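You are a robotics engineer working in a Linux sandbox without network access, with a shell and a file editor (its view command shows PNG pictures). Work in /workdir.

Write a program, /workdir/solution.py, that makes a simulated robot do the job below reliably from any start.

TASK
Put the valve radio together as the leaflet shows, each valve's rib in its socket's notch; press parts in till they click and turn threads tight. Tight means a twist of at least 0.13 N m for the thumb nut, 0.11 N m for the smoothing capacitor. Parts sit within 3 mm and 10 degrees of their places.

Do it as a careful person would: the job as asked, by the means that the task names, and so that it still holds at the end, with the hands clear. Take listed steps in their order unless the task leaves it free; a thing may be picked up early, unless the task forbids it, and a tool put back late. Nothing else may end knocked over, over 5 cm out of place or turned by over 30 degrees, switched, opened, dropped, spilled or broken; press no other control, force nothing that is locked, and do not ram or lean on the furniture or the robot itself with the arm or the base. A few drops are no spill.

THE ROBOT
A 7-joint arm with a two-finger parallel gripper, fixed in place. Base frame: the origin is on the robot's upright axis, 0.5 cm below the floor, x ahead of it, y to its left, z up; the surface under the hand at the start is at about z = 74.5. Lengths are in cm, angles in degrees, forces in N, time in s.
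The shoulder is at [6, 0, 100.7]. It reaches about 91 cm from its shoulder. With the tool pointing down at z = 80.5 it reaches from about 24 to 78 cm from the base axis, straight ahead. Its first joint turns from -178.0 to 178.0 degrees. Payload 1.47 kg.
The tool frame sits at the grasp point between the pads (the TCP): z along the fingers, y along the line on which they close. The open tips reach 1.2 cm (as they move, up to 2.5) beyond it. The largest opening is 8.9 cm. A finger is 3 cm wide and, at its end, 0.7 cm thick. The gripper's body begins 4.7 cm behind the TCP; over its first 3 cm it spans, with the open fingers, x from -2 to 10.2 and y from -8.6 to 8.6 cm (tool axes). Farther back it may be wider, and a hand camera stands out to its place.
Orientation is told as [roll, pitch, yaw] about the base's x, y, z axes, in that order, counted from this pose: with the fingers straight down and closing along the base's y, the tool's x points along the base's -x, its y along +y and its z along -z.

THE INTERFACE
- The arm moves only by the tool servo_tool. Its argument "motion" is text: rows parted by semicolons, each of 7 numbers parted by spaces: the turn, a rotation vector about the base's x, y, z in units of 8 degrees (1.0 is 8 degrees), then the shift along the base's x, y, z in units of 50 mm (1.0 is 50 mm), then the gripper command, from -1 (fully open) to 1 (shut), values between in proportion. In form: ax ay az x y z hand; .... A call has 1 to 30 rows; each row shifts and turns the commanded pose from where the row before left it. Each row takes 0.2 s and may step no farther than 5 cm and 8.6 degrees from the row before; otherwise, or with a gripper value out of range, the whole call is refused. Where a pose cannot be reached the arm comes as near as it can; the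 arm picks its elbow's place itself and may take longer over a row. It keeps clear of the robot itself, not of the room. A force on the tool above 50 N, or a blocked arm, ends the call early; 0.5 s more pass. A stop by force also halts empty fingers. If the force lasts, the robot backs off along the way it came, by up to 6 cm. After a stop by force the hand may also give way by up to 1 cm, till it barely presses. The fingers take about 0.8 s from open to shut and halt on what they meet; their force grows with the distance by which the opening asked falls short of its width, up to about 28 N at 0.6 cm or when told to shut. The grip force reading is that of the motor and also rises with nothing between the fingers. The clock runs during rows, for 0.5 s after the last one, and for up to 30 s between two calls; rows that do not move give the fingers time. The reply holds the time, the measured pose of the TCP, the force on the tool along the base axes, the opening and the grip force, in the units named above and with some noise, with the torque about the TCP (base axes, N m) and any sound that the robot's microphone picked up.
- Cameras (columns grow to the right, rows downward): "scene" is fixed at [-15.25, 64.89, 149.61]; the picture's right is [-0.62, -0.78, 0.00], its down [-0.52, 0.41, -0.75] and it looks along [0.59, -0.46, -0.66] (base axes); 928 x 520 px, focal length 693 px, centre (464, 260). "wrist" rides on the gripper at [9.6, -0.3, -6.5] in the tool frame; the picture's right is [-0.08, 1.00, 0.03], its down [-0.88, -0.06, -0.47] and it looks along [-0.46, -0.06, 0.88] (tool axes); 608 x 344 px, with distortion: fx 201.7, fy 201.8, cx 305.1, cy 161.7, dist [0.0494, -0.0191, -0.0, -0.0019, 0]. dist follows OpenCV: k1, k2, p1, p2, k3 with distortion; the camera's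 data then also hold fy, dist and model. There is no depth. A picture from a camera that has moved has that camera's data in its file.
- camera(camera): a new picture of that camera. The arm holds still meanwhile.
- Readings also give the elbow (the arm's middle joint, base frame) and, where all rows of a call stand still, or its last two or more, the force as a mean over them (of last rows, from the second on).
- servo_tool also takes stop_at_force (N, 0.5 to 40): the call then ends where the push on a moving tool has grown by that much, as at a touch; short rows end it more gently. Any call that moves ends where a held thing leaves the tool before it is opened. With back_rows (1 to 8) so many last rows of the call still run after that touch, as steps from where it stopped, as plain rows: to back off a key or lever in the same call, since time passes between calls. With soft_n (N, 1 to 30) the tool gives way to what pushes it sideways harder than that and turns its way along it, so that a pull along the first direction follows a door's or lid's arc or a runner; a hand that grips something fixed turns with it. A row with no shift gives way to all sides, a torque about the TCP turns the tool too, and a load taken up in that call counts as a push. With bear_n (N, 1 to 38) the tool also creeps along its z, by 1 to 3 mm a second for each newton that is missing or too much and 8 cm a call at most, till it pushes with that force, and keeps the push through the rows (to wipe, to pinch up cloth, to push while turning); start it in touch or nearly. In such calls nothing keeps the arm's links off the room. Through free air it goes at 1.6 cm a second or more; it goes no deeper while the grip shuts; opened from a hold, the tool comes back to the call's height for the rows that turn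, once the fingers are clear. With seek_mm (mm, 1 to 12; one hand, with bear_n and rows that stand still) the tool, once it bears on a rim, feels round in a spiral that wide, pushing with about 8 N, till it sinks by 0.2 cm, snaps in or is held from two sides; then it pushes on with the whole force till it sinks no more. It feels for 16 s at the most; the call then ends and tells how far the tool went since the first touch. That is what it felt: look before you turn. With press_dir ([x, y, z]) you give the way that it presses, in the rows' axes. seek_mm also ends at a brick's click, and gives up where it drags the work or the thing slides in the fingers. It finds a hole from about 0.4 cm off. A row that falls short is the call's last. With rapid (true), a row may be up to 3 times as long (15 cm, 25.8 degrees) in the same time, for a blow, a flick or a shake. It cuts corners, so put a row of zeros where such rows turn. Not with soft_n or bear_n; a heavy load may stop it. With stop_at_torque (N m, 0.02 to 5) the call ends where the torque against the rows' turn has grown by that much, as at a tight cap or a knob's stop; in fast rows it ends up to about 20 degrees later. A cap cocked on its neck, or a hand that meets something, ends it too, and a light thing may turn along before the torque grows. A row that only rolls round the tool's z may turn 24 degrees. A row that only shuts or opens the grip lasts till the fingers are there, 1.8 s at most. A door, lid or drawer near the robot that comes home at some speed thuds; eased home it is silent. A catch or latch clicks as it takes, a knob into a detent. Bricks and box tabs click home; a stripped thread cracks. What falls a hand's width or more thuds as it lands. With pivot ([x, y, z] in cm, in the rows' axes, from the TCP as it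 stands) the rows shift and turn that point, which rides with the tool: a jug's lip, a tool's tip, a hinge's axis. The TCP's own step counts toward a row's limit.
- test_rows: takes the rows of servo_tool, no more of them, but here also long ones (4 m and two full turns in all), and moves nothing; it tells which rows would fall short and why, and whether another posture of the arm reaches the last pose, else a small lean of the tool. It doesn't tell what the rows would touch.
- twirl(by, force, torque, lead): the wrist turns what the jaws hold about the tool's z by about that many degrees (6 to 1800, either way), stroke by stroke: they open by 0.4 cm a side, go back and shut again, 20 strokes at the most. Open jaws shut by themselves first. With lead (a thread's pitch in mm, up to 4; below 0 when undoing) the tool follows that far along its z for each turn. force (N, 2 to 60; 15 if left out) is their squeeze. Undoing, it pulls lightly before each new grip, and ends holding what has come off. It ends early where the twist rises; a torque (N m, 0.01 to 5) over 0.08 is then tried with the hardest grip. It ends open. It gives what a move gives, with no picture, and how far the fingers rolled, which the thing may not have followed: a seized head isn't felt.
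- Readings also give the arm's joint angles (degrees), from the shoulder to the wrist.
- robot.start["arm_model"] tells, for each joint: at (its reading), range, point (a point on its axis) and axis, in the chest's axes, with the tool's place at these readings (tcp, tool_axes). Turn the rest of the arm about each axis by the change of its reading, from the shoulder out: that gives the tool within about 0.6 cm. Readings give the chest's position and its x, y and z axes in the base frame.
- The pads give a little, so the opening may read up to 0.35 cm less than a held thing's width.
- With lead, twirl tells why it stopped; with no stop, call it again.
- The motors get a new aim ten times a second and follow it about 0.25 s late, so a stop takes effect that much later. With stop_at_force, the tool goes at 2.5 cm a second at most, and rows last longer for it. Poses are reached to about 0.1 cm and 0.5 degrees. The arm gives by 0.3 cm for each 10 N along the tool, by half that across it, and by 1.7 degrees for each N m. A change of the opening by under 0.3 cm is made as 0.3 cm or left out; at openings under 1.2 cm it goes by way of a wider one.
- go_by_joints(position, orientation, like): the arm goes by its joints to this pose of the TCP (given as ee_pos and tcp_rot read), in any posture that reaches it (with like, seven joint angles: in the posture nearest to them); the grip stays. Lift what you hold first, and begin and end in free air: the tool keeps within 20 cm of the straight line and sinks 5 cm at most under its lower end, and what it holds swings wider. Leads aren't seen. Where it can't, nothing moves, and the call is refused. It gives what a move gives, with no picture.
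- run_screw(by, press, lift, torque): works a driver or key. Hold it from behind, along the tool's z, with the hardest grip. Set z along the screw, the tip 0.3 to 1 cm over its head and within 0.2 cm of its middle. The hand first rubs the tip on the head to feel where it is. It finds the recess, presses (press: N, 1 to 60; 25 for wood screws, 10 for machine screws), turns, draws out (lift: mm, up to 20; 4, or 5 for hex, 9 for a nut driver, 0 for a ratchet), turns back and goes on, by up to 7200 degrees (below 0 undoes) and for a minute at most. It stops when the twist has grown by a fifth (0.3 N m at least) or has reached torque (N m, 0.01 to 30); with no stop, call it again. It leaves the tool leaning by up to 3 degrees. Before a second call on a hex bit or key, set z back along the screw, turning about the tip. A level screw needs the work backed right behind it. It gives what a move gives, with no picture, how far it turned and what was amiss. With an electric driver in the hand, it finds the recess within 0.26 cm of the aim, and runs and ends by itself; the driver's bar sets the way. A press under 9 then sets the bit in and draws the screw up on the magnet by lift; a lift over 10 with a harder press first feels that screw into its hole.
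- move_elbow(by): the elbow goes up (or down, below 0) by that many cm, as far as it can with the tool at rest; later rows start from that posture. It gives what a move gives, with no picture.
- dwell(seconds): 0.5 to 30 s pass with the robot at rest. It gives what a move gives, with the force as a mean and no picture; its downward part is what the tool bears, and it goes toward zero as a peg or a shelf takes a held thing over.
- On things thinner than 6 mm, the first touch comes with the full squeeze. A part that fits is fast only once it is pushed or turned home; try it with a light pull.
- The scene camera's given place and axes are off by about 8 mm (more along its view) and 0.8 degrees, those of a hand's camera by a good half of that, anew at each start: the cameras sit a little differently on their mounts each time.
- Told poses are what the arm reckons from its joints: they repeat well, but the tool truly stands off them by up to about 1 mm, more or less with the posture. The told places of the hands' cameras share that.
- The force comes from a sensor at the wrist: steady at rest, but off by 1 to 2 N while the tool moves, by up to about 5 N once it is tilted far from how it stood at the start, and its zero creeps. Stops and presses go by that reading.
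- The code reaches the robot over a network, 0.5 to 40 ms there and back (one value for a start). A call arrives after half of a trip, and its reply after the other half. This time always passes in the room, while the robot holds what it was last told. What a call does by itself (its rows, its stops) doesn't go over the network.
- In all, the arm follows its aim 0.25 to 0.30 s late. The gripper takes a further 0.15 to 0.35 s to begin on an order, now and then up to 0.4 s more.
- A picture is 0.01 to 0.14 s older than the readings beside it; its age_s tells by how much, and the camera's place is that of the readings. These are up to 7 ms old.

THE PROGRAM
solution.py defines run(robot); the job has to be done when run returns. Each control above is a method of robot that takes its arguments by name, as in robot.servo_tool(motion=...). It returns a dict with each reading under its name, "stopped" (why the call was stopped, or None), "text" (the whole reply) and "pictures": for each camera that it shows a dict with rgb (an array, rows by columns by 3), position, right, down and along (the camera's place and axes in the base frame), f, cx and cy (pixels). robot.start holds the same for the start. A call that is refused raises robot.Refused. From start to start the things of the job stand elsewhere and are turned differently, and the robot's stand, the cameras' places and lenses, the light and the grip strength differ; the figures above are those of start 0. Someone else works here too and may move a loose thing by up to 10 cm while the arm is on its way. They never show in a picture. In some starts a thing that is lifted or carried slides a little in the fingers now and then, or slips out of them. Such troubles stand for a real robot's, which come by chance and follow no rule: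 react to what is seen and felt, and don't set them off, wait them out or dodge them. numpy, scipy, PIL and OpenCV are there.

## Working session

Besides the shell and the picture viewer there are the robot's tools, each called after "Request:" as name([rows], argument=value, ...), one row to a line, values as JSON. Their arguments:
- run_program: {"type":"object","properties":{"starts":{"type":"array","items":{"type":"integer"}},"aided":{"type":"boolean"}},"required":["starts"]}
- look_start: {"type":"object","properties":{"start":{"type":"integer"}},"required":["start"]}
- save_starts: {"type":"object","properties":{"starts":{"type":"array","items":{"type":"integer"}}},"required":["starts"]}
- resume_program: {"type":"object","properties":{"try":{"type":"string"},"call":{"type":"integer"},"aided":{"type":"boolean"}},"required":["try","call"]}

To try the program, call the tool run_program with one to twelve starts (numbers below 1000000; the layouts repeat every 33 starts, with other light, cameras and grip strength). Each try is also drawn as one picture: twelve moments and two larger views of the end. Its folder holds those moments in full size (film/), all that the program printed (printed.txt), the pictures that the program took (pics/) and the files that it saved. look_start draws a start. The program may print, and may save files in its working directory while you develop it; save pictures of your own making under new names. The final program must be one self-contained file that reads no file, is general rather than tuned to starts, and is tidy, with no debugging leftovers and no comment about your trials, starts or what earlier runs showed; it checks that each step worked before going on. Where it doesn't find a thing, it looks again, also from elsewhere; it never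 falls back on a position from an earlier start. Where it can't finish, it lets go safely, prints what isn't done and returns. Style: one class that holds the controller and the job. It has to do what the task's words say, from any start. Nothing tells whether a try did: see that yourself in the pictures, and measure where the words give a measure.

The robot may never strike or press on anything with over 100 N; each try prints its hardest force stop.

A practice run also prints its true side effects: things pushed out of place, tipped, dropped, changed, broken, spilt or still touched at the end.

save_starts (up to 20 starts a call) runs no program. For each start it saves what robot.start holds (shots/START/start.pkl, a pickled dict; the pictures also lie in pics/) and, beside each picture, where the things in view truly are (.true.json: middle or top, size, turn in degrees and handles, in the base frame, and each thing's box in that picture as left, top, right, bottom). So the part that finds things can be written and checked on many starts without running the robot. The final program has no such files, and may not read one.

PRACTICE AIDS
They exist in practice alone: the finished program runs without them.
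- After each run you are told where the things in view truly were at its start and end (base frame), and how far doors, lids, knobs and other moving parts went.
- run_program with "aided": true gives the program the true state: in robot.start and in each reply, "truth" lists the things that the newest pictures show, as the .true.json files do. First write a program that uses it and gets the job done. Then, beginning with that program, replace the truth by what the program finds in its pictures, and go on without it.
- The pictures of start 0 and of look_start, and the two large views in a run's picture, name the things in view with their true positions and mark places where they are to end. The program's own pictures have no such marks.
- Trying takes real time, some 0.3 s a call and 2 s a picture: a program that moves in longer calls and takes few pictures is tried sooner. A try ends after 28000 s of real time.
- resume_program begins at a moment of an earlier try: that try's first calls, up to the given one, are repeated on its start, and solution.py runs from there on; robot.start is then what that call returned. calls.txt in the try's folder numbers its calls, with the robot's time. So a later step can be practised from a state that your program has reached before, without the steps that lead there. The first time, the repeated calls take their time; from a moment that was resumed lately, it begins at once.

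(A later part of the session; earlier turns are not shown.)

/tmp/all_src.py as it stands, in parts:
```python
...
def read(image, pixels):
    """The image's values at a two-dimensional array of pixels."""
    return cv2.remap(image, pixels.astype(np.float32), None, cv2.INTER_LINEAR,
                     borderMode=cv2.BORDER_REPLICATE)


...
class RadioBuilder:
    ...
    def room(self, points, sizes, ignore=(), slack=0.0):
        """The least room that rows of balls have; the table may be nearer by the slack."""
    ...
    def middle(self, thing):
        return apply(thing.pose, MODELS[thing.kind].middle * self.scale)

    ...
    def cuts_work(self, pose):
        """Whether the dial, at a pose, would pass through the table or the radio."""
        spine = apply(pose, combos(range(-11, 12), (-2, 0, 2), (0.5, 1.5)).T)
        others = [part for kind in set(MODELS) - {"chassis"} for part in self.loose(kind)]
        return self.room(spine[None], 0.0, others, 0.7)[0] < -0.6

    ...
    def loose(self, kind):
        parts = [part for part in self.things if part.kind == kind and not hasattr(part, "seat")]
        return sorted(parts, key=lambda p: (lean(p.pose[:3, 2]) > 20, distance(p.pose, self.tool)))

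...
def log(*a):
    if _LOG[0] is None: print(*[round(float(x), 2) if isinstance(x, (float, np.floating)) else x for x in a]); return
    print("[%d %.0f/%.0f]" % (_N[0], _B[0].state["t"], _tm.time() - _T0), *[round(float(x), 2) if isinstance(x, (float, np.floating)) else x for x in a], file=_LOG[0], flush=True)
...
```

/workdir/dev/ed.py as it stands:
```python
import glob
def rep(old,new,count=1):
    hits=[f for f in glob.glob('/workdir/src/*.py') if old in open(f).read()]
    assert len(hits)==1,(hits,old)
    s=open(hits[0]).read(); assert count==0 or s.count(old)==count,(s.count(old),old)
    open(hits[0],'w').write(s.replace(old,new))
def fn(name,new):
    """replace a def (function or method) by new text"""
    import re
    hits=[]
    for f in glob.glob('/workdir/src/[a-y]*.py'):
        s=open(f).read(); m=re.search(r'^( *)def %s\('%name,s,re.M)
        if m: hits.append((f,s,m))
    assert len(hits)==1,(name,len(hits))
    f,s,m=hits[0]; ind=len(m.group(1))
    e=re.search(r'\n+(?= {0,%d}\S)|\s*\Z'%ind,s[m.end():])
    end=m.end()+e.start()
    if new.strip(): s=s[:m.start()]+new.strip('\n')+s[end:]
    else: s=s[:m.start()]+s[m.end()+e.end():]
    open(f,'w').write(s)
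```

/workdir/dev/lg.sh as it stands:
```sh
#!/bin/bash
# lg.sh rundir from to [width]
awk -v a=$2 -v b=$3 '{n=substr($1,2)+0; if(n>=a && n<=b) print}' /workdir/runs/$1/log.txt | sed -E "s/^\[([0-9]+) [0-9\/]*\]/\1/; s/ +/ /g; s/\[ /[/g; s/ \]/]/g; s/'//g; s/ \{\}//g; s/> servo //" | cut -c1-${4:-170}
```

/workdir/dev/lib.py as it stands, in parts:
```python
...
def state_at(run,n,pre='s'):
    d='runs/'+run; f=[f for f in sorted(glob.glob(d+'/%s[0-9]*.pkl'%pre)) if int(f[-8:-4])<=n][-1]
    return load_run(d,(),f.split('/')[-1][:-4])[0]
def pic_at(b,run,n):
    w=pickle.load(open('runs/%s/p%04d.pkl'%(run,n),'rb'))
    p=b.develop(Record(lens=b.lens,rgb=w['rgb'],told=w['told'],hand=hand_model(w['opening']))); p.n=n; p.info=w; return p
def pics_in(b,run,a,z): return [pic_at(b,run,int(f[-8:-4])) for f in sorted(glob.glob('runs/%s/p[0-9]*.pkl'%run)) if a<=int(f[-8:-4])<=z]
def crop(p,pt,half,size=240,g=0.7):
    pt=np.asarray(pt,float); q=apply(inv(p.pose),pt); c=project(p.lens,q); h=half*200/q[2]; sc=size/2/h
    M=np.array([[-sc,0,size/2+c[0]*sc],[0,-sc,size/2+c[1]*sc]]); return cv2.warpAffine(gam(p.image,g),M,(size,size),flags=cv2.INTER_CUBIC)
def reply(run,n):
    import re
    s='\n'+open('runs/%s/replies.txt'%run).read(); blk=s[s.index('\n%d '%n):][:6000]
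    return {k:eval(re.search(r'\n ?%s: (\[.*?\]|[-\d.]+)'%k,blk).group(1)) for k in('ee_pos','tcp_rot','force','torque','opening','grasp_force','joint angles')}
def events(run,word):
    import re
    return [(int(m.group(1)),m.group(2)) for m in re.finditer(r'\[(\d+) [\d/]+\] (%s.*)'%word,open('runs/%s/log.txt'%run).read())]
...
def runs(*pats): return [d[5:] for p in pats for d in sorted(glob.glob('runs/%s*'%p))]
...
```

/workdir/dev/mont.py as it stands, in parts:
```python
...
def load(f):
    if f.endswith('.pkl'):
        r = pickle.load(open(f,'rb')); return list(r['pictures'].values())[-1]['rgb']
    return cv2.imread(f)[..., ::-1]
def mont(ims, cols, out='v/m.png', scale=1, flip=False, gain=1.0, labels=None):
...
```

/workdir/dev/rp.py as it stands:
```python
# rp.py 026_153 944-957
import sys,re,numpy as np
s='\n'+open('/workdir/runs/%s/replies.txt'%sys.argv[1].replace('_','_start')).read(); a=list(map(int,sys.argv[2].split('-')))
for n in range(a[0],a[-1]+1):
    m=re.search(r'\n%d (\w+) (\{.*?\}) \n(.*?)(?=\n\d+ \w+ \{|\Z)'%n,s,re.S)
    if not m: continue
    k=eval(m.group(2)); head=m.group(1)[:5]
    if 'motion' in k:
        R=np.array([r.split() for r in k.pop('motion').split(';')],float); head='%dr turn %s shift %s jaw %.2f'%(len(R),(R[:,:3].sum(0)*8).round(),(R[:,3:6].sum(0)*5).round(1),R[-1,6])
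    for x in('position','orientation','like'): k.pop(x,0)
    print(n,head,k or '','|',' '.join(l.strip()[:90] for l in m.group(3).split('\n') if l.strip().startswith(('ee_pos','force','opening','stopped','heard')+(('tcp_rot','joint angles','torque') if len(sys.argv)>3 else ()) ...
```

```bash
cd /workdir && dev/lg.sh 042_start1026 770 1160 130 | head -100
```

```text
773 last look 0.76 [-0.01 0.01]
775 lift 0.0 1.8 0.0 0.0
780 put down 1.3
788 look block [(0.92, 0.87, 0)] [48.7 -7.33 74.84] 
794 look plug [(0.73, 0.41, 100)] [56.11 -19.37 75.57] [0.98 0.04 -0.19]
794 plan plug 4.81 lean 68.69 32.0 to [49.18 -9.35 74.54] 0.0
801 last look 0.47 [-0.02 -0.15]
803 lift 0.0 1.8 0.0 0.0
807 hole 0.5
809 hole 0.49
811 hole 0.47
813 hole 0.49
815 hole 0.49
817 hole 0.5
819 put down 0.49
827 look block [(0.77, 0.87, 0)] [48.7 -7.42 74.86] 
833 look plug [(0.84, 0.5, 0)] [49.2 -9.32 76.05] [0. -0. 1.]
833 plan plug 1.49 lean 0.0 0.0 to [40.58 9.55 77.81] 0.0
837 last look 0.48 [0.06 0.08]
839 z 79.41 F [-0.1 0.4 0.8] T [-0.03 0.06 0.] open 1.16 {stopped: stopped in row 1: the force on the tool passed its limit at 50 
839 lift 0.0 1.8 0.0 0.0
844 in hand plug 0.44 0.45 [-0.06 -0. -0.02] [-0. -0.43 0.]
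844 chassis 0.47 0.78 [0.01 -0.02] -0.19
846 LEFT plug 0.85 of 0.75
848 {bear_n: 9, seek_mm: 3} z 83.42 F [2.1 -6.4 9.3] T [-0.33 -0.07 -0.01] open 1.12 {the tool went since the first touch: [-0.26,
848 after seek [-0.19 0.01 0.76]
852 in hand plug 0.46 0.46 [-0.05 -0. -0.03] [0. -0.31 0.]
852 chassis 0.49 0.78 [0.01 0.] -0.01
854 LEFT plug 0.83 of 0.75
856 {bear_n: 9, seek_mm: 3} z 83.46 F [2.2 -5.4 10.1] T [-0.27 -0.08 -0.01] open 1.12 {the tool went since the first touch: [-0.21
856 after seek [-0.12 -0.06 0.8]
860 in hand plug 0.44 0.48 [-0.07 -0. -0.05] [0. -0.24 0.]
860 chassis 0.5 0.77 [-0.01 0.02] 0.01
862 LEFT plug 0.81 of 0.75
864 {bear_n: 9, seek_mm: 3} z 83.46 F [4.1 -3.2 8.4] T [-0.24 -0.21 -0.01] open 1.12 {the tool went since the first touch: [-0.18,
864 after seek [-0.16 -0.17 0.81]
868 in hand plug 0.5 0.5 [-0.09 -0. -0.01] [0. -0.67 0.]
868 chassis 0.49 0.76 [-0.01 -0.01] 0.07
870 LEFT plug 0.79 of 0.75
872 {bear_n: 9, seek_mm: 3} z 83.14 F [-0.2 1.2 1.3] T [0.01 0.02 0.] open 1.12 {stopped: stopped in row 3: it sank and bears agai
872 after seek [-0.02 -0.45 0.48]
874 TROUBLE the plug does not go into its seat [(mount, 2126), (insert, 2105), (lead_in, 1996)]
879 put down 0.19
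884 chassis 0.43 0.78 [-0.05 -0.03] 0.1
891 look block [(0.78, 0.85, 0)] [48.69 -7.68 74.84] 
897 look plug [(0.86, 0.54, 0)] [49.22 -9.58 76.02] [0. -0. 1.]
897 plan plug 3.92 lean 0.0 0.0 to [40.53 9.51 77.8] 0.0
901 last look 0.5 [0.05 -0.01]
903 lift 0.0 1.8 0.0 0.0
908 in hand plug 0.33 0.49 [-0.13 -0. -0.05] [-0. -0.77 0.]
908 chassis 0.47 0.76 [0.07 0.01] -0.14
910 LEFT plug 0.86 of 0.75
912 {bear_n: 9, seek_mm: 3} z 83.21 F [0.1 0.6 0.3] T [0. 0.03 0.] open 1.12 {stopped: stopped in row 3: it sank and bears again, 
912 after seek [-0.09 0.58 0.56]
916 in hand plug 0.3 0.47 [-0.1 -0. -0.07] [0. -0.39 -0.]
916 chassis 0.47 0.76 [-0.01 0.01] 0.04
918 LEFT plug 0.85 of 0.75
920 {bear_n: 9, seek_mm: 3} z 83.18 F [-0.3 0.5 0.4] T [-0.03 0.04 -0.01] open 1.12 {stopped: stopped in row 3: it sank and bears 
920 after seek [-0.09 0.75 0.53]
924 in hand plug 0.38 0.46 [-0.1 -0. -0.04] [0. -0.58 0.]
924 chassis 0.47 0.77 [0.02 -0.02] -0.02
926 LEFT plug 0.83 of 0.75
928 {bear_n: 9, seek_mm: 3} z 83.44 F [1.4 -7.3 11.6] T [-0.35 -0.11 -0.01] open 1.12 {the tool went since the first touch: [-0.19
928 after seek [-0.13 -0.12 0.79]
932 in hand plug 0.3 0.48 [-0.12 -0. -0.06] [0. -0.54 -0.]
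932 chassis 0.48 0.77 [-0.01 0.01] 0.03
934 LEFT plug 0.83 of 0.75
936 {bear_n: 9, seek_mm: 3} z 83.43 F [2. -5.5 9.1] T [-0.33 -0.04 -0.01] open 1.12 {the tool went since the first touch: [-0.32, 
936 after seek [-0.24 0.03 0.78]
938 TROUBLE the plug does not go into its seat [(mount, 2126), (insert, 2105), (lead_in, 1996)]
943 put down 0.05
948 chassis 0.49 0.83 [-0.07 -0.02] 0.14
955 look block [(0.79, 0.89, 0)] [48.67 -7.93 74.86] 
961 look plug [(0.86, 0.56, 0)] [49.22 -9.82 76.02] [0. -0. 1.]
961 plan plug 6.42 lean 0.0 0.01 to [40.54 9.51 77.8] 0.01
965 last look 0.49 [0. 0.]
967 lift 0.0 1.8 0.0 0.0
972 in hand plug 0.49 0.51 [-0.04 -0. 0.02] [0. -0.67 0.]
972 chassis 0.48 0.77 [0.07 -0.01] -0.16
974 LEFT plug 0.86 of 0.75
976 {bear_n: 9, seek_mm: 3} z 83.45 F [2.1 -5.4 9.1] T [-0.34 -0.08 -0.02] open 1.12 {the tool went since the first touch: [-0.27,
976 after seek [-0.22 -0.04 0.8]
980 in hand plug 0.5 0.48 [-0.09 -0. 0.01] [-0. -0.85 0.]
980 chassis 0.5 0.77 [-0. 0.05] 0.02
982 LEFT plug 0.84 of 0.75
984 {bear_n: 9, seek_mm: 3} z 83.45 F [3.4 -2.4 7.6] T [-0.15 -0.17 -0.02] open 1.12 {the tool went since the first touch: [-0.13,
984 after seek [-0.16 -0.05 0.8]
988 in hand plug 0.5 0.5 [-0.03 0. 0.03] [-0. -0.52 0.]
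988 chassis 0.5 0.77 [0.02 -0.03] -0.01
990 LEFT plug 0.8 of 0.75
992 {bear_n: 9, seek_mm: 3} z 83.13 F [0.5 1.3 0.7] T [-0.08 0.03 -0.01] open 1.12 {stopped: stopped in row 3: it sank and bears a
992 after seek [-0.01 -0.47 0.48]
996 in hand plug 0.49 0.55 [-0.11 0. 0.1] [-0. -1.45 0.]
996 chassis 0.5 0.77 [-0.04 0.] 0.02
998 LEFT plug 0.83 of 0.75
1000 {bear_n: 9, seek_mm: 3} z 83.11 F [-0.2 0.7 0.9] T [-0.08 0.07 -0.02] open 1.12 {stopped: stopped in row 3: it sank and bears
1000 after seek [0.01 -0.3 0.46]
1002 TROUBLE the plug does not go into its seat [(mount, 2126), (insert, 2105), (lead_in, 1996)]
1007 put down 0.09
1012 chassis 0.46 0.83 [-0.03 -0.02] 0.13
```

```bash
cd /workdir && grep -n -E "plug" runs/042_start1026/log.txt | cut -c1-150 | head -12; cat > /tmp/t3.py <<'E'
exec(open('/workdir/dev/lib.py').read())
r='042_start1026'
b=state_at(r,833)
ims=[];L=[]
for a,z,pt in ((760,774,None),(789,801,[56.11,-19.37,75.57]),(828,837,[49.2,-9.32,76.05])):
    if pt is None: pt=state_at(r,772).middle(state_at(r,772).loose('plug')[0])
    for p in pics_in(b,r,a,z): ims.append(crop(p,pt,3.2,300)); L.append(str(p.n))
for n in (844,846,870): ims.append(crop(pic_at(b,r,n),[40.58,9.55,79.5],3.2,300)); L.append(str(n))
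mont(ims,5,labels=L)
E
rm -f v/m.png; python3 /tmp/t3.py; grep -n "plug" src/b_models.py; grep -n "^LYING" -A16 src/b_models.py
```

```text
8:[81 103/319] stock plug 0.77 [54.78 16.95 75.09] 93.31
276:[768 1286/1395] look plug [(0.7, 0.82, 93)] [54.8  16.95 75.07] [ 1.   -0.02 -0.06]
277:[768 1286/1397] plan plug 5.77 lean 16.71 16.71 to [ 57.31 -17.87  75.2 ] 93.29
282:[794 1335/1434] look plug [(0.73, 0.41, 100)] [ 56.11 -19.37  75.57] [ 0.98  0.04 -0.19]
283:[794 1335/1434] plan plug 4.81 lean 68.69 32.0 to [49.18 -9.35 74.54] 0.0
294:[833 1398/1487] look plug [(0.84, 0.5, 0)] [49.2  -9.32 76.05] [ 0. -0.  1.]
295:[833 1398/1487] plan plug 1.49 lean 0.0 0.0 to [40.58  9.55 77.81] 0.0
299:[844 1412/1501] in hand plug 0.44 0.45 [-0.06 -0.   -0.02] [-0.   -0.43  0.  ]
301:[846 1416/1504] LEFT plug 0.85 of 0.75
304:[852 1436/1545] in hand plug 0.46 0.46 [-0.05 -0.   -0.03] [ 0.   -0.31  0.  ]
306:[854 1439/1548] LEFT plug 0.83 of 0.75
309:[860 1459/1586] in hand plug 0.44 0.48 [-0.07 -0.   -0.05] [ 0.   -0.24  0.  ]
88:BLOCK_HOLES = {"capacitor": (6.0, 2.2), "plug": (-0.2, -2.2)}
130:    pieces += spot("brown", 1.0, BLOCK_TOP, BLOCK_HOLES["plug"])
163:    "plug": solid(rod("brass", 0.19, 0, 0.85, (-0.75, 0)) + rod("brass", 0.19, 0, 0.85, (0.75, 0))
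177:         + [("capacitor", (*BOSS, 4.1)), ("fuse", (*FUSE_CLIP, 5.3)), ("plug", (*SELECTOR, 4.15))]
185:         "plug": [(95, 0), (95, 45), (95, 90), (95, 135), (117, 0), (34, 0)]}
204:    "plug": Form(2.6, 1.3, 1.95, 0.75, 0.45, 180),
209:CLICKING = (*VALVES, "can", "fuse", "plug", "knob")
183:LYING = {"grey": [(89, 0)], "red": [(87, 0)], "gold": [(89, 0)], "clear": [(84, 0)],
184-         "can": [(90, 0)], "capacitor": [(90, 0), (180, 0)], "fuse": [(90, 0)],
185-         "plug": [(95, 0), (95, 45), (95, 90), (95, 135), (117, 0), (34, 0)]}
186-FALLEN = {"shield": [(90, 0), (180, 0)], "knob": [(90, 0), (180, 0)], "nut": [(90, 0)],
187-          "can": [(180, 0)]}
188-# How far the fit of a part that may not rest flat can stray, in place and in turn.
189-ASKEW = (1, 1, 0.8, 15, 15, 12)
190-LEAST_GRADE = {"fuse": 0.2, "clear": 0.28, "knob": 0.28}
191-# How each part is handled: its width between the pads, the height on it of a grip from the side,
192-# the height of the finger tips in a grip from above, how deep it goes into its seat, how much of
193-# that may be left for pressing or turning, and the least turn after which it fits its seat again.
194-Form = collections.namedtuple("Form", "width side tips entry firm repeat")
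195-HANDLING = {
196-    "grey": Form(2.65, 3.9, 3.0, 1.16, 0.6, 360),
197-    "red": Form(3.0, 4.5, 3.6, 1.16, 0.6, 360),
198-    "gold": Form(3.3, 5.0, 4.3, 1.16, 0.6, 360),
199-    "clear": Form(3.6, 5.2, 4.6, 1.16, 0.6, 360),Traceback (most recent call last):
  File "/tmp/t3.py", line 8, in <module>
    for n in (844,846,870): ims.append(crop(pic_at(b,r,n),[40.58,9.55,79.5],3.2,300)); L.append(str(n))
                                            ~~~~~~^^^^^^^
  File "<string>", line 66, in pic_at
FileNotFoundError: [Errno 2] No such file or directory: 'runs/042_start1026/p0846.pkl'
```

View /workdir/v/m.png

```text
The path /workdir/v/m.png does not exist. Please provide a valid path.
```

```bash
cd /workdir && sed -i 's/(844,846,870)/(844,852,868)/' /tmp/t3.py && python3 /tmp/t3.py; sed -n 160,168p src/b_models.py; python3 dev/rp.py 042_1026 802-807 x;  python3 dev/rp.py 042_1026 838-841 x
```

```text
                 + brick("copper", 2.7, 2.94, 0.82, 6.03) + spot("anode", 0.36, 6.03)),
    "capacitor": solid(rod("steel", 0.8, 0, 0.9) + spot("steel", 1.2, 6.7)
                       + lathe("blue", (0, 0.9), (1.4, 0.9), (1.4, 6.5), (1.2, 6.7))),
    "plug": solid(rod("brass", 0.19, 0, 0.85, (-0.75, 0)) + rod("brass", 0.19, 0, 0.85, (0.75, 0))
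                  + rod("green", 1.3, 0.85, 1.75) + brick("green", 2.15, 1.12, 1.75, 3.2), 0.15),
    "fuse": solid(rod("steel", 0.5, -1.85, -1) + lathe("white", (0.48, -1), (0.48, 1))
                  + rod("steel", 0.5, 1, 1.85), 0.15),
    "nut": solid(rod("gilt", 0.98, 0, 1.2) + spot("bore", 0.23, 1.2) + spot("bore", 0.23, -0.04),
                 0.12),
802 8r turn [-0.  0. -0.] shift [ 1.8  2.3 -1.1] jaw 0.45 {'stop_at_force': 6.0} | ee_pos: [53.97, -22.09, 76.85] tcp_rot: [-6.0, 68.6, -134.3] force: [-0.7, 0.1, -0.8] torque: [0.09, -0.12, -0.08] opening: 2.48 joint angles: [-50.4, 45.1, 2.7, 104.9, 69.1, 75.3, -146.8]
803 1r turn [0. 0. 0.] shift [0. 0. 0.] jaw 1.00  | ee_pos: [53.95, -22.13, 76.85] tcp_rot: [-6.0, 68.6, -134.8] force: [-0.4, 0.0, -1.0] torque: [0.11, -0.12, -0.04] opening: 1.16 joint angles: [-50.5, 44.9, 2.7, 105.3, 69.5, 75.0, -146.9]
804 3r turn [0. 0. 0.] shift [0. 0. 3.] jaw 1.00  | ee_pos: [53.89, -22.09, 79.91] tcp_rot: [-6.0, 68.6, -134.8] force: [-1.1, -0.1, -0.9] torque: [0.1, -0.13, -0.12] opening: 1.16 joint angles: [-50.6, 40.4, 2.7, 107.3, 69.0, 76.0, -144.5]
805 28r turn [-83.  44.  47.] shift [-3.8 14.4  6.4] jaw 1.00  | ee_pos: [50.24, -7.76, 86.16] tcp_rot: [0.7, -32.0, -121.7] force: [-0.1, 0.3, -0.6] torque: [-0.07, 0.02, 0.01] opening: 1.16 joint angles: [12.4, 16.9, -10.7, 115.5, -25.6, 68.1, -42.8]
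806 13r turn [ 0.  0. -0.] shift [-0.   0.  -5.6] jaw 1.00 {'stop_at_force': 5} | ee_pos: [50.26, -7.83, 80.56] tcp_rot: [0.6, -32.0, -121.7] force: [0.2, 0.5, -0.2] torque: [-0.05, 0.03, 0.02] opening: 1.16 joint angles: [11.7, 23.0, -10.5, 117.1, -26.2, 60.9, -40.0]
807 18r turn [ 0.  0. -0.] shift [-0.   0.  -2.1] jaw 1.00 {'stop_at_force': 2.5} | ee_pos: [50.28, -7.79, 79.72] tcp_rot: [0.6, -32.0, -121.7] force: [0.3, 0.3, 0.1] torque: [-0.03, 0.03, 0.0] opening: 1.16 joint angles: [11.6, 24.1, -10.5, 117.2, -26.3, 59.9, -39.6] stopped in row 9: the force on the tool changed by as much as was asked; the commanded pos
838 8r turn [0. 0. 0.] shift [ 0.   0.  -3.1] jaw 0.45 {'stop_at_force': 6.0} | ee_pos: [49.16, -9.34, 78.94] tcp_rot: [0.0, 0.2, 73.5] force: [0.3, 0.7, 0.1] torque: [-0.09, 0.05, 0.0] opening: 2.45 joint angles: [-1.6, 12.7, -10.3, 134.6, 3.8, 33.0, 91.6]
839 1r turn [0. 0. 0.] shift [0. 0. 0.] jaw 1.00  | ee_pos: [49.32, -9.36, 79.41] tcp_rot: [-0.3, 0.1, 73.5] force: [-0.1, 0.4, 0.8] torque: [-0.03, 0.06, 0.0] opening: 1.16 joint angles: [-1.6, 12.2, -10.4, 134.4, 3.8, 33.4, 91.6] stopped in row 1: the force on the tool passed its limit at 50 N (the readings are from af
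840 3r turn [0. 0. 0.] shift [0. 0. 3.] jaw 1.00  | ee_pos: [49.4, -9.36, 82.4] tcp_rot: [-0.3, 0.1, 73.5] force: [0.3, 0.0, -0.2] torque: [0.02, 0.05, -0.01] opening: 1.16 joint angles: [-1.2, 8.1, -10.9, 133.5, 2.3, 38.2, 92.7]
841 11r turn [ 0.  0. 27.] shift [-8.8 18.9  3. ] jaw 1.00  | ee_pos: [40.53, 9.53, 85.37] tcp_rot: [0.1, 0.1, 100.7] force: [0.3, 0.0, 0.0] torque: [0.0, 0.05, -0.01] opening: 1.16 joint angles: [11.5, -10.8, 4.0, 149.1, 1.0, 41.8, 94.0]
```

View /workdir/v/m.png

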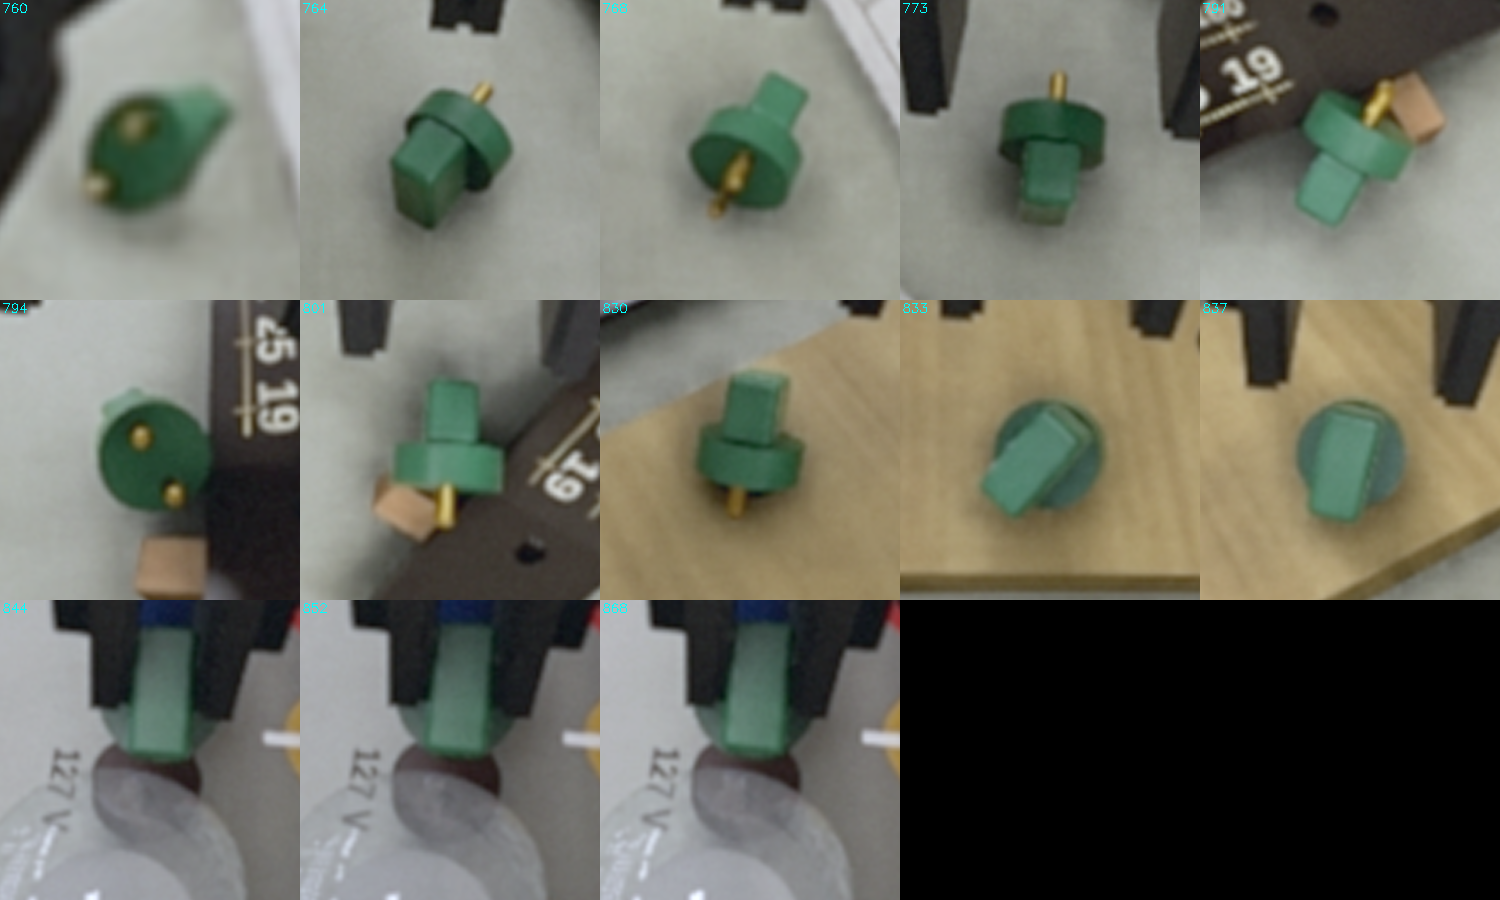

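```bash
cd /workdir && grep -n "unknown_height" src/*.py | cut -c1-140; for r in runs/042*; do grep -m1 "stock dial" $r/log.txt | cut -c1-60; done; grep -n "fuse" runs/042_start1023/log.txt | head -4 | cut -c1-140; cat > /tmp/t3.py <<'E'
exec(open('/workdir/dev/lib.py').read())
r='042_start1023'
b=state_at(r,728)
ims=[];L=[]
for a,z,pt,h in ((723,733,[32.16,-15.02,76.52],3.5),(739,742,[33.54,-1.55,80.5],4),(788,797,[38.9,-10.5,75],5),(810,814,[38.9,-10.5,75],5)):
    for p in pics_in(b,r,a,z): ims.append(crop(p,pt,h,360)); L.append(str(p.n))
mont(ims,4,labels=L)
E
rm -f v/m.png; python3 /tmp/t3.py;  python3 dev/rp.py 042_1023 733-743
```

```text
src/f_motion.py:15:        self.table, self.scale, self.unknown_height = 74.5, 0.975, 30.0
src/f_motion.py:49:        gaps = points[..., 2] - sizes - self.table - self.unknown_height + slack
src/f_motion.py:170:            slack = min(0.0, self.unknown_height - 7)
src/g_survey.py:53:        pictures, self.things, self.unknown_height = [], [], 30.0
src/g_survey.py:72:        self.unknown_height = 9.0
src/y_job.py:244:        if not self.unknown_height:
src/y_job.py:281:            self.unknown_height = 0.0
[974 1576/1666] stock dial 0.56 [ 40.75 -17.85  76.1 ] 0.0
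[1041 1711/1844] stock dial 0.8 [ 41.33 -34.22  74.89] 1.31
[881 1440/1548] stock dial 0.6 [ 32.58 -26.85  75.74] 0.0
[830 1402/1491] stock dial 0.72 [ 41.46 -21.95  76.11] 0.0
[897 1472/1581] stock dial 0.67 [ 54.09 -25.92  75.74] 0.0
[781 1314/1480] stock dial 0.68 [ 35.89 -29.85  75.93] 3.49
[910 1488/1586] stock dial 0.66 [ 62.03 -39.17  76.05] 0.0
[1045 1695/1758] stock dial 0.56 [ 40.83 -34.07  74.11] 0.0
[856 1379/1546] stock dial 0.54 [ 48.51 -29.54  76.25] 0.0
22:[97 161/375] look fuse [(0.54, 0.39, 81)] [ 32.34 -15.11  76.59] 
23:[97 161/375] stock fuse 0.39 [ 32.34 -15.11  76.59] 81.32
279:[728 1225/1392] look fuse [(0.49, 0.34, 101)] [ 32.16 -15.02  76.52] 
280:[728 1225/1392] plan fuse 5.35 lean 0.0 0.0 to [33.54 -1.55 79.51] 90.0
733 8r turn [-0. -0.  0.] shift [-0. -0. -3.] jaw -0.10 {'stop_at_force': 6.0} | ee_pos: [32.21, -14.99, 78.91] force: [0.2, 0.2, -0.3] opening: 4.91
734 1r turn [0. 0. 0.] shift [0. 0. 0.] jaw 1.00  | ee_pos: [32.21, -14.99, 78.91] force: [0.4, 0.2, -0.5] opening: 3.68
735 3r turn [0. 0. 0.] shift [0. 0. 3.] jaw 1.00  | ee_pos: [32.17, -14.99, 81.87] force: [-0.1, 0.3, -0.5] opening: 3.68
736 17r turn [-0.  0. 99.] shift [ 1.4 13.4  3.1] jaw 1.00  | ee_pos: [33.55, -1.54, 84.97] force: [0.1, 0.1, -0.5] opening: 3.68
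737 1r turn [ 0. -0. -0.] shift [-0.1 -0.  -1. ] jaw 1.00  | ee_pos: [33.49, -1.52, 84.03] force: [0.0, 0.0, -0.8] opening: 3.68
738 1r turn [0. 0. 0.] shift [0. 0. 0.] jaw 1.00  | ee_pos: [33.48, -1.55, 84.03] force: [0.1, 0.0, -0.6] opening: 3.68
740 2r turn [ 0.  0. -0.] shift [-0.  -0.  -0.7] jaw 1.00  | ee_pos: [33.59, -1.55, 83.31] force: [0.5, 0.2, -0.6] opening: 3.68
741 15r turn [-0.  0. -0.] shift [-0.  -0.  -1.7] jaw 1.00 {'stop_at_force': 4} | ee_pos: [33.6, -1.56, 82.45] force: [1.0, 0.1, -0.4] opening: 3.64 stopped in row 9: the force on the tool changed by as much as was asked; the commanded pos
743 1r turn [0. 0. 0.] shift [0. 0. 0.] jaw 0.01  | ee_pos: [33.57, -1.66, 82.45] force: [0.0, 0.2, -0.4] opening: 4.45
```

View /workdir/v/m.png

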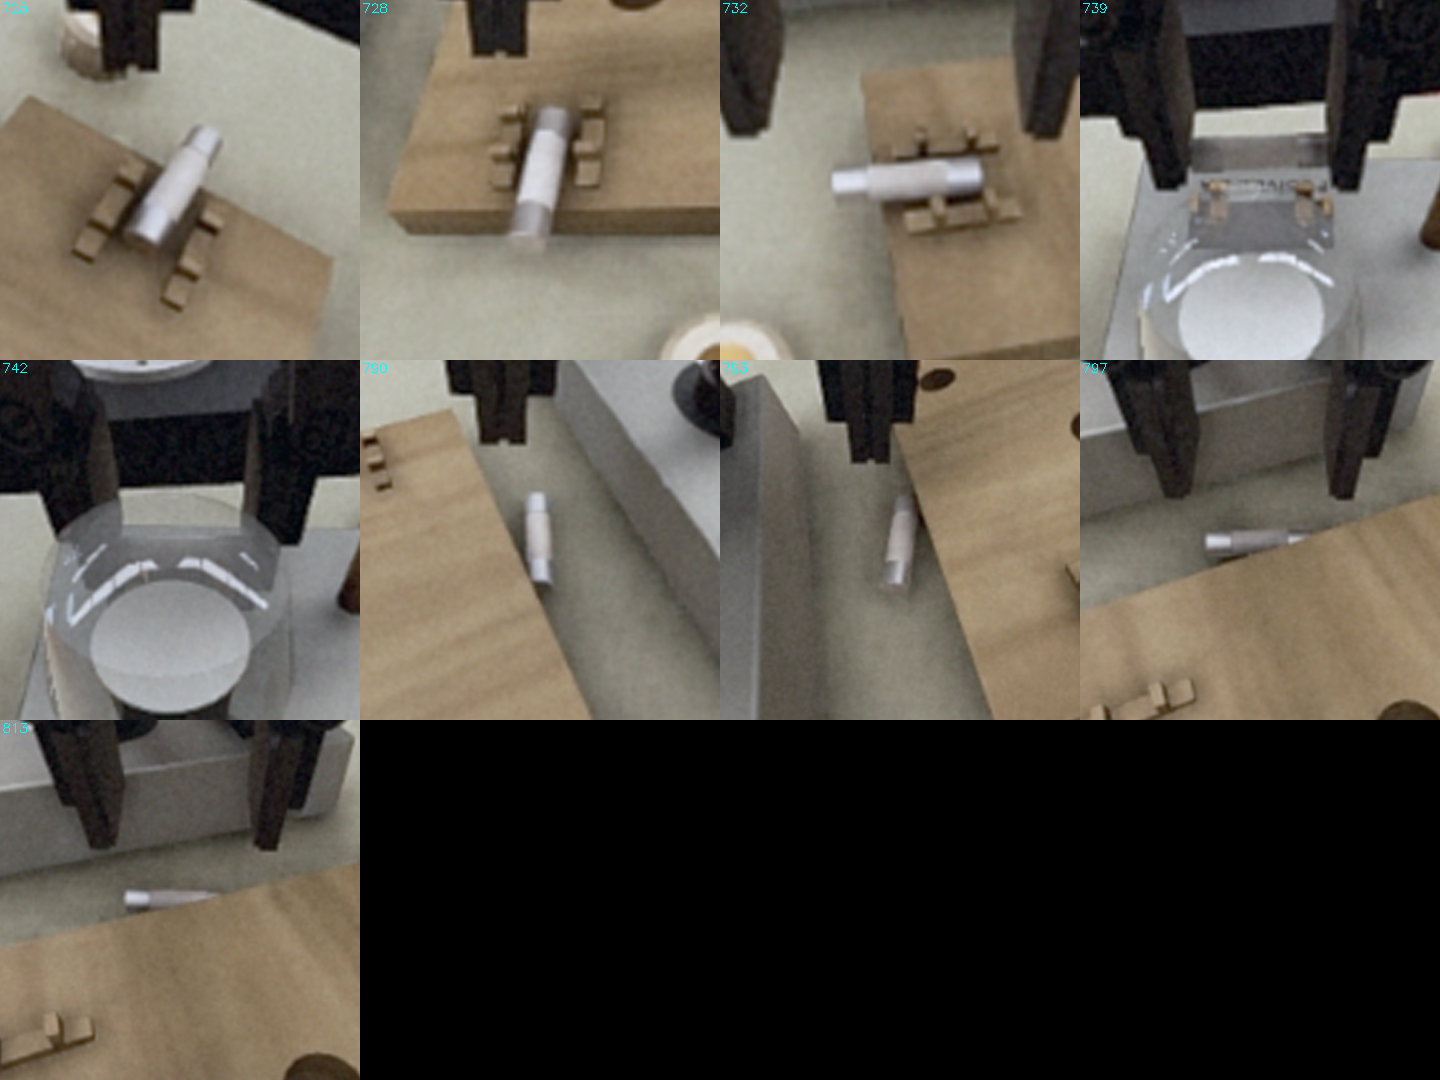

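```bash
cd /workdir && cp -r src src_old8 && python3 - <<'E'
exec(open('dev/ed.py').read())
rep("return self.room(spine[None], 0.0, others, 0.7)[0] < -0.6","return self.room(spine[None], 0.0, others, self.unknown_height + 0.7)[0] < -0.6")
E
cat > /tmp/t4.py <<'E'
exec(open('/workdir/dev/lib.py').read())
import re
ims=[];L=[]
for r in runs('02','03','04'):
    if not os.path.exists('runs/%s/log.txt'%r): continue
    H=events(r,'in hand fuse'); Lf=events(r,'LEFT fuse'); D=events(r,'DONE fuse')
    for n,t in H:
        v=[float(x) for x in re.findall(r'-?\d+\.\d*',t)]
        l=[x for m,x in Lf if m>n][:1]; d=[x for m,x in D if m>n][:1]
        print(r[:3],r[9:],n,v[0],v[1],v[2],v[4],l[0].split()[2] if l else '',d[0][10:] if d else '',end=' | ')
E
python3 /tmp/t4.py | fold -w 200
```

```text
034 217 705 0.65 0.65 0.0 -0.05 0.51 True -0.02 | 034 230 726 0.82 0.81 0.04 -0.04 0.36 True -0.01 | 034 231 728 0.27 0.39 -0.53 -0.75 0.55 True -0.01 | 034 232 719 0.75 0.81 -0.1 0.04 0.31 True 0.08 
| 034 233 818 0.77 0.78 -0.06 0.09 0.36 True 0.03 | 034 234 736 0.5 0.59 -0.33 -0.65 0.41 True -0.03 | 034 235 705 0.2 0.49 -0.78 -0.13 0.51 True -0.02 | 034 237 742 0.29 0.44 -0.19 -0.28 0.49 True -0
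.0 | 034 238 685 0.82 0.82 -0.02 -0.0 0.49 False 0.16 | 036 239 752 0.76 0.78 0.23 -0.11 0.36 True 0.0 | 036 240 686 0.41 0.65 -0.38 -0.44 0.41 True 0.05 | 036 241 779 0.75 0.76 0.02 -0.1 0.2 True 0.0
9 | 036 242 837 0.79 0.8 0.12 -0.13 0.48 True -0.04 | 036 243 820 0.53 0.54 0.02 -0.09 0.46 True -0.07 | 036 244 751 0.16 0.61 -0.32 -0.34 0.48 True -0.01 | 036 245 738 0.2 0.24 -0.23 -0.36 0.44 True 
-0.03 | 036 246 680 0.55 0.61 -0.01 0.08 0.44 True -0.05 | 036 247 784 0.53 0.56 0.01 0.03 0.41 True -0.02 | 036 248 703 0.76 0.76 -0.02 -0.05 0.21 True 0.1 | 041 1008 668 0.82 0.83 -0.06 0.07 0.39 Tr
ue 0.05 | 041 1009 821 0.55 0.57 -0.04 -0.02 0.44 True 0.03 | 041 1010 727 0.72 0.76 0.11 0.0 0.52 True -0.07 | 041 1011 751 0.42 0.76 0.06 0.19 0.86 True -0.15 | 041 1011 758 0.39 0.77 0.19 0.22 0.9 
True -0.15 | 041 1011 765 0.39 0.67 0.23 0.2 0.88 True -0.15 | 041 1011 772 0.42 0.83 0.2 0.23 0.87 True -0.15 | 041 1011 805 0.24 0.49 0.13 0.04 0.75 True -0.15 | 041 1012 686 0.53 0.56 -0.16 0.16 0.
5 True -0.01 | 041 1013 700 0.7 0.71 0.07 -0.09 0.36 True -0.01 | 041 1014 813 0.68 0.68 -0.1 0.09 0.39 True -0.03 | 041 1015 762 0.79 0.79 0.05 -0.05 0.46 True -0.38 | 041 1015 839 0.75 0.75 0.04 -0.
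04 0.38 True -0.02 | 041 1016 713 0.34 0.52 -0.65 -0.44 0.44 True -0.03 | 041 1017 707 0.83 0.83 -0.02 0.07 0.5 True 0.0 | 042 1018 827 0.45 0.46 -0.4 -0.47 0.35 True -0.02 | 042 1019 962 0.85 0.86 0.
03 -0.04 0.46 True -0.05 | 042 1020 729 0.32 0.81 -0.13 -0.11 0.42 True -0.01 | 042 1021 682 0.37 0.49 -0.61 -0.47 0.45 True -0.0 | 042 1022 744 0.77 0.77 0.09 -0.12 0.39 True 0.04 | 042 1023 739 0.23
 0.53 -0.74 -0.38 0.47 False -0.48 | 042 1024 725 0.8 0.8 0.04 -0.04 0.44 True -0.02 | 042 1025 847 0.72 0.71 -0.03 0.13 0.38 True 0.07 | 042 1026 739 0.26 0.55 -0.78 -0.43 0.42 True -0.05 | 042 1027 
693 0.7 0.63 0.26 0.0 0.25 True 0.15 | 
```

```bash
cd /workdir && cat > /tmp/t4.py <<'E'
exec(open('/workdir/dev/lib.py').read())
ims=[];L=[]
for r in runs('034','036','04'):
    for n,t in events(r,'in hand fuse')[:1]:
        im=pickle.load(open('runs/%s/p%04d.pkl'%(r,n),'rb'))
        b=state_at(r,n); p=pic_at(b,r,n); R=reply(r,n-1)
        ims.append(crop(p,np.array(R['ee_pos'])-2.4*Z,2.8,230,0.55)[45:190]); L.append(r[9:])
mont(ims,7,labels=L)
E
rm -f v/m.png; python3 /tmp/t4.py; python3 dev/rp.py 042_1023 741-750
```

```text
741 15r turn [-0.  0. -0.] shift [-0.  -0.  -1.7] jaw 1.00 {'stop_at_force': 4} | ee_pos: [33.6, -1.56, 82.45] force: [1.0, 0.1, -0.4] opening: 3.64 stopped in row 9: the force on the tool changed by as much as was asked; the commanded pos
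743 1r turn [0. 0. 0.] shift [0. 0. 0.] jaw 0.01  | ee_pos: [33.57, -1.66, 82.45] force: [0.0, 0.2, -0.4] opening: 4.45
744 1r turn [0. 0. 0.] shift [0. 0. 0.] jaw 0.01  | ee_pos: [33.57, -1.66, 82.45] force: [0.0, 0.2, -0.3] opening: 4.45
745 4r turn [0. 0. 0.] shift [-0.  -0.   4.5] jaw 0.01  | ee_pos: [33.53, -1.56, 86.96] force: [0.1, 0.4, -0.5] opening: 4.45
746 2r turn [-0.  0. -0.] shift [-0.   0.1 -2. ] jaw 0.01  | ee_pos: [33.51, -1.51, 84.92] force: [0.1, 0.2, -0.1] opening: 4.45
747 1r turn [0. 0. 0.] shift [0. 0. 0.] jaw 1.00  | ee_pos: [33.46, -1.52, 84.89] force: [0.1, 0.1, -0.3] opening: 0.0
748 2r turn [-0. -0.  0.] shift [ 0.  -0.  -1.3] jaw 1.00  | ee_pos: [33.49, -1.52, 83.61] force: [0.1, 0.1, -0.4] opening: 0.0
749 13r turn [-0. -0.  0.] shift [ 0.  -0.  -1.5] jaw 1.00 {'stop_at_force': 3} | ee_pos: [33.49, -1.54, 82.03] force: [0.1, 0.4, -0.4] opening: 0.0
750 3r turn [0. 0. 0.] shift [0. 0. 3.] jaw 1.00  | ee_pos: [33.46, -1.52, 85.01] force: [0.0, 0.3, -0.7] opening: 0.0Traceback (most recent call last):
  File "/tmp/t4.py", line 5, in <module>
    im=pickle.load(open('runs/%s/p%04d.pkl'%(r,n),'rb'))
                   ~~~~^^^^^^^^^^^^^^^^^^^^^^^^^^^^^^^^
FileNotFoundError: [Errno 2] No such file or directory: 'runs/034_start230/p0726.pkl'
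```

View /workdir/v/m.png

```text
The path /workdir/v/m.png does not exist. Please provide a valid path.
```

```bash
cd /workdir && df -h . | tail -1; sed -i "s|        im=pickle.load.*|        if not os.path.exists('runs/%s/p%04d.pkl'%(r,n)): continue|" /tmp/t4.py; python3 /tmp/t4.py
```

```text
/dev/vda        252G   14G   68G  17% /
```

View /workdir/v/m.png

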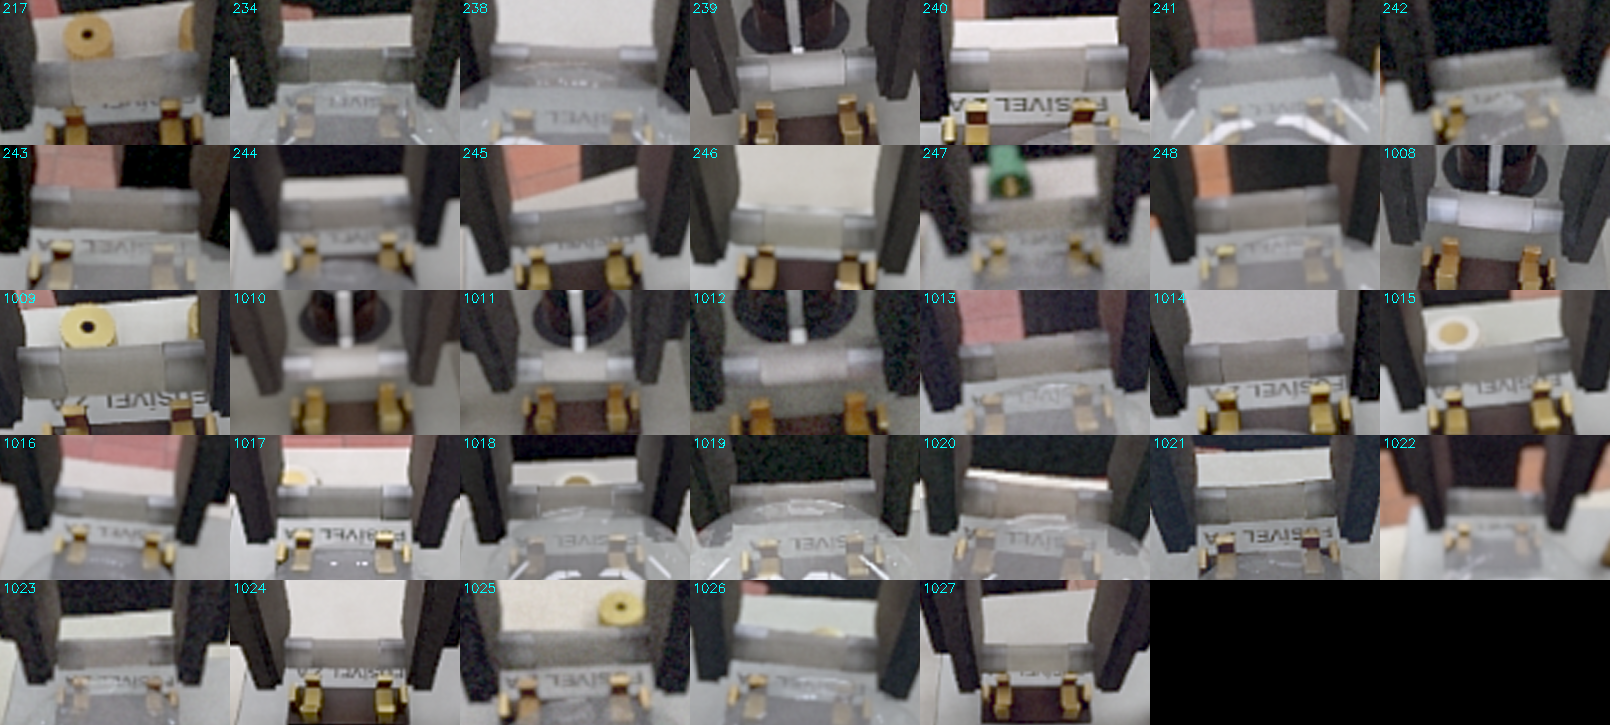

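```bash
cd /workdir && awk '/^741 /,/^746 /' runs/042_start1023/replies.txt | grep -v -E "chest|elbow|joint" | cut -c1-200 | head -50; dev/lg.sh 041_start1015 750 800 160 | head -24; grep -n -i "clip" src/b_models.py; sed -n 100,118p src/b_models.py; sed -n 200,208p src/b_models.py
```

```text
741 servo_tool {'motion': '-0.00063 0.00064 -0.00033 -0.00044 -0.00002 -0.02300 1.00000; -0.00063 0.00064 -0.00033 -0.00044 -0.00002 -0.02300 1.00000; -0.00063 0.00064 -0.00033 -0.00044 -0.00002 -0.02
 t: 1244.9
ee_pos: [33.6, -1.56, 82.45]
tcp_rot: [-0.5, 0.2, 168.2]
force: [1.0, 0.1, -0.4]
torque: [-0.01, 0.01, -0.04]
opening: 3.64
grasp_force: 27.7
stopped in row 9: the force on the tool changed by as much as was asked; the commanded pose now lies on the row's line, as far along as the tool got
743 servo_tool {'motion': '0.00000 0.00000 0.00000 0.00000 0.00000 0.00000 0.01226'} 
 t: 1246.1
ee_pos: [33.57, -1.66, 82.45]
tcp_rot: [0.0, 0.1, 168.2]
force: [0.0, 0.2, -0.4]
mean force: [0.37, 0.09, -0.29]
torque: [-0.01, 0.01, -0.02]
opening: 4.45
grasp_force: 0.0
744 servo_tool {'motion': '0.00000 0.00000 0.00000 0.00000 0.00000 0.00000 0.01226'} 
 t: 1246.9
ee_pos: [33.57, -1.66, 82.45]
tcp_rot: [0.0, 0.1, 168.2]
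force: [0.0, 0.2, -0.3]
mean force: [0.05, 0.1, -0.33]
torque: [-0.01, 0.01, -0.02]
opening: 4.45
grasp_force: 0.1
745 servo_tool {'motion': '0.00000 0.00000 0.00000 -0.00077 -0.00082 0.22500 0.01226; 0.00000 0.00000 0.00000 -0.00077 -0.00082 0.22500 0.01226; 0.00000 0.00000 0.00000 -0.00077 -0.00082 0.22500 0.012
 t: 1248.2
ee_pos: [33.53, -1.56, 86.96]
tcp_rot: [0.0, 0.1, 168.2]
force: [0.1, 0.4, -0.5]
torque: [-0.04, 0.03, -0.02]
opening: 4.45
grasp_force: 0.1
746 servo_tool {'motion': '-0.01005 0.00429 -0.00003 -0.00324 0.00515 -0.20461 0.01226; -0.01005 0.00429 -0.00003 -0.00324 0.00515 -0.20461 0.01226'} 
751 look fuse [(0.5, 0.34, 91)] [19. -33.63 77.37] 
751 plan fuse 3.6 lean 0.0 4.0 to [29.51 -24.96 80.27] 90.0
755 last look 0.37 [0.01 -0.]
757 lift 0.0 1.8 0.0 0.0
762 in hand fuse 0.79 0.79 [0.05 -0. -0.05] [0. 0.1 -0.]
762 chassis 0.28 0.66 [0.01 -0.05] -0.1
764 LEFT fuse 0.46 of 0.6
772 top at 0.44
773 {bear_n: 8} z 83.37 F [0. 1.1 5.] T [-0.17 0.14 -0.02] open 0.00
773 after bear 8 [0.07 -0.09 -0.27] [0. 1.1 5.]
774 {bear_n: 16} z 82.79 F [0.4 2. 9.7] T [-0.2 0.12 -0.05] open 0.00 {heard: snap}
774 after bear 16 [0.13 -0.12 -0.85] [0.4 2. 9.7]
775 {bear_n: 1.5} z 82.81 F [0.7 1.5 3.] T [-0.18 0.11 -0.05] open 0.00
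780 top at -0.38
781 DONE fuse True -0.38
781 TROUBLE the fuse is not in its place [(mount, 2120)]
786 chassis 0.54 0.89 [-0.03 0.06] 0.08
82:BOSS, SELECTOR, FUSE_CLIP = (1.4, 0.5), (7.0, 0.5), (13.5, -6.6)
105:    pieces += brick("brown", 4.8, 1.8, DECK, 4.33, FUSE_CLIP)
107:        x, y = FUSE_CLIP
177:         + [("capacitor", (*BOSS, 4.1)), ("fuse", (*FUSE_CLIP, 5.3)), ("plug", (*SELECTOR, 4.15))]
        for side in (-1.275, 1.275):
            pieces += brick("brown", 3, 0.45, DECK, 4.82, (x, y + side))
            pieces += brick("brown", 0.45, 3, DECK, 4.82, (x + side, y))
    pieces += lathe("brown", (1.3, DECK), (1.3, 4.97), (0.84, 4.9), (0.85, DECK), at=BOSS)
    pieces += rod("brown", 1.38, DECK, 4.9, SELECTOR)
    pieces += brick("brown", 4.8, 1.8, DECK, 4.33, FUSE_CLIP)
    for side in (-1, 1):
        x, y = FUSE_CLIP
        pieces += brick("brass", 0.6, 1.2, 4.33, 4.8, (x + 1.38 * side, y))
        pieces += brick("brass", 0.22, 0.8, 4.33, 5.23, (x + 2.09 * side, y))
        for end in (-1.38, 1.38):
            pieces += brick("brass", 0.6, 0.26, 4.33, 5.25, (x + end, y + 0.71 * side))
    for post, spindle, lamp in zip(POSTS, SPINDLES, LAMPS):
        pieces += rod("brass", 0.585, DECK, 7.4, post) + rod("steel", 0.23, 7.4, 8.8, post)
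        pieces += rod("steel", 1.1, DECK, 5.4, spindle) + rod("brass", 0.3, 5.4, 9.3, spindle)
        pieces += rod("brass", 0.59, DECK, 5, lamp) + rod("white", 0.63, 5.1, 6.15, lamp)
    return solid(pieces, 0.55)


    "shield": Form(3.77, 5.0, 4.4, 5.8, 0.6, 20),
    "can": Form(3.0, 4.4, 4.0, 0.76, 0.36, 90),
    "capacitor": Form(2.8, 5.0, 4.7, 0.87, 0.75, 20),
    "fuse": Form(1.0, 0.0, -0.05, 0.6, 0.8, 180),
    "plug": Form(2.6, 1.3, 1.95, 0.75, 0.45, 180),
    "dial": Form(4.8, 0.25, -0.3, 1.9, 0.6, 360),
    "nut": Form(1.87, 0.7, 0.25, 0.9, 0.65, 20),
    "knob": Form(2.8, 1.0, 0.4, 1.2, 0.65, 20),
}
```

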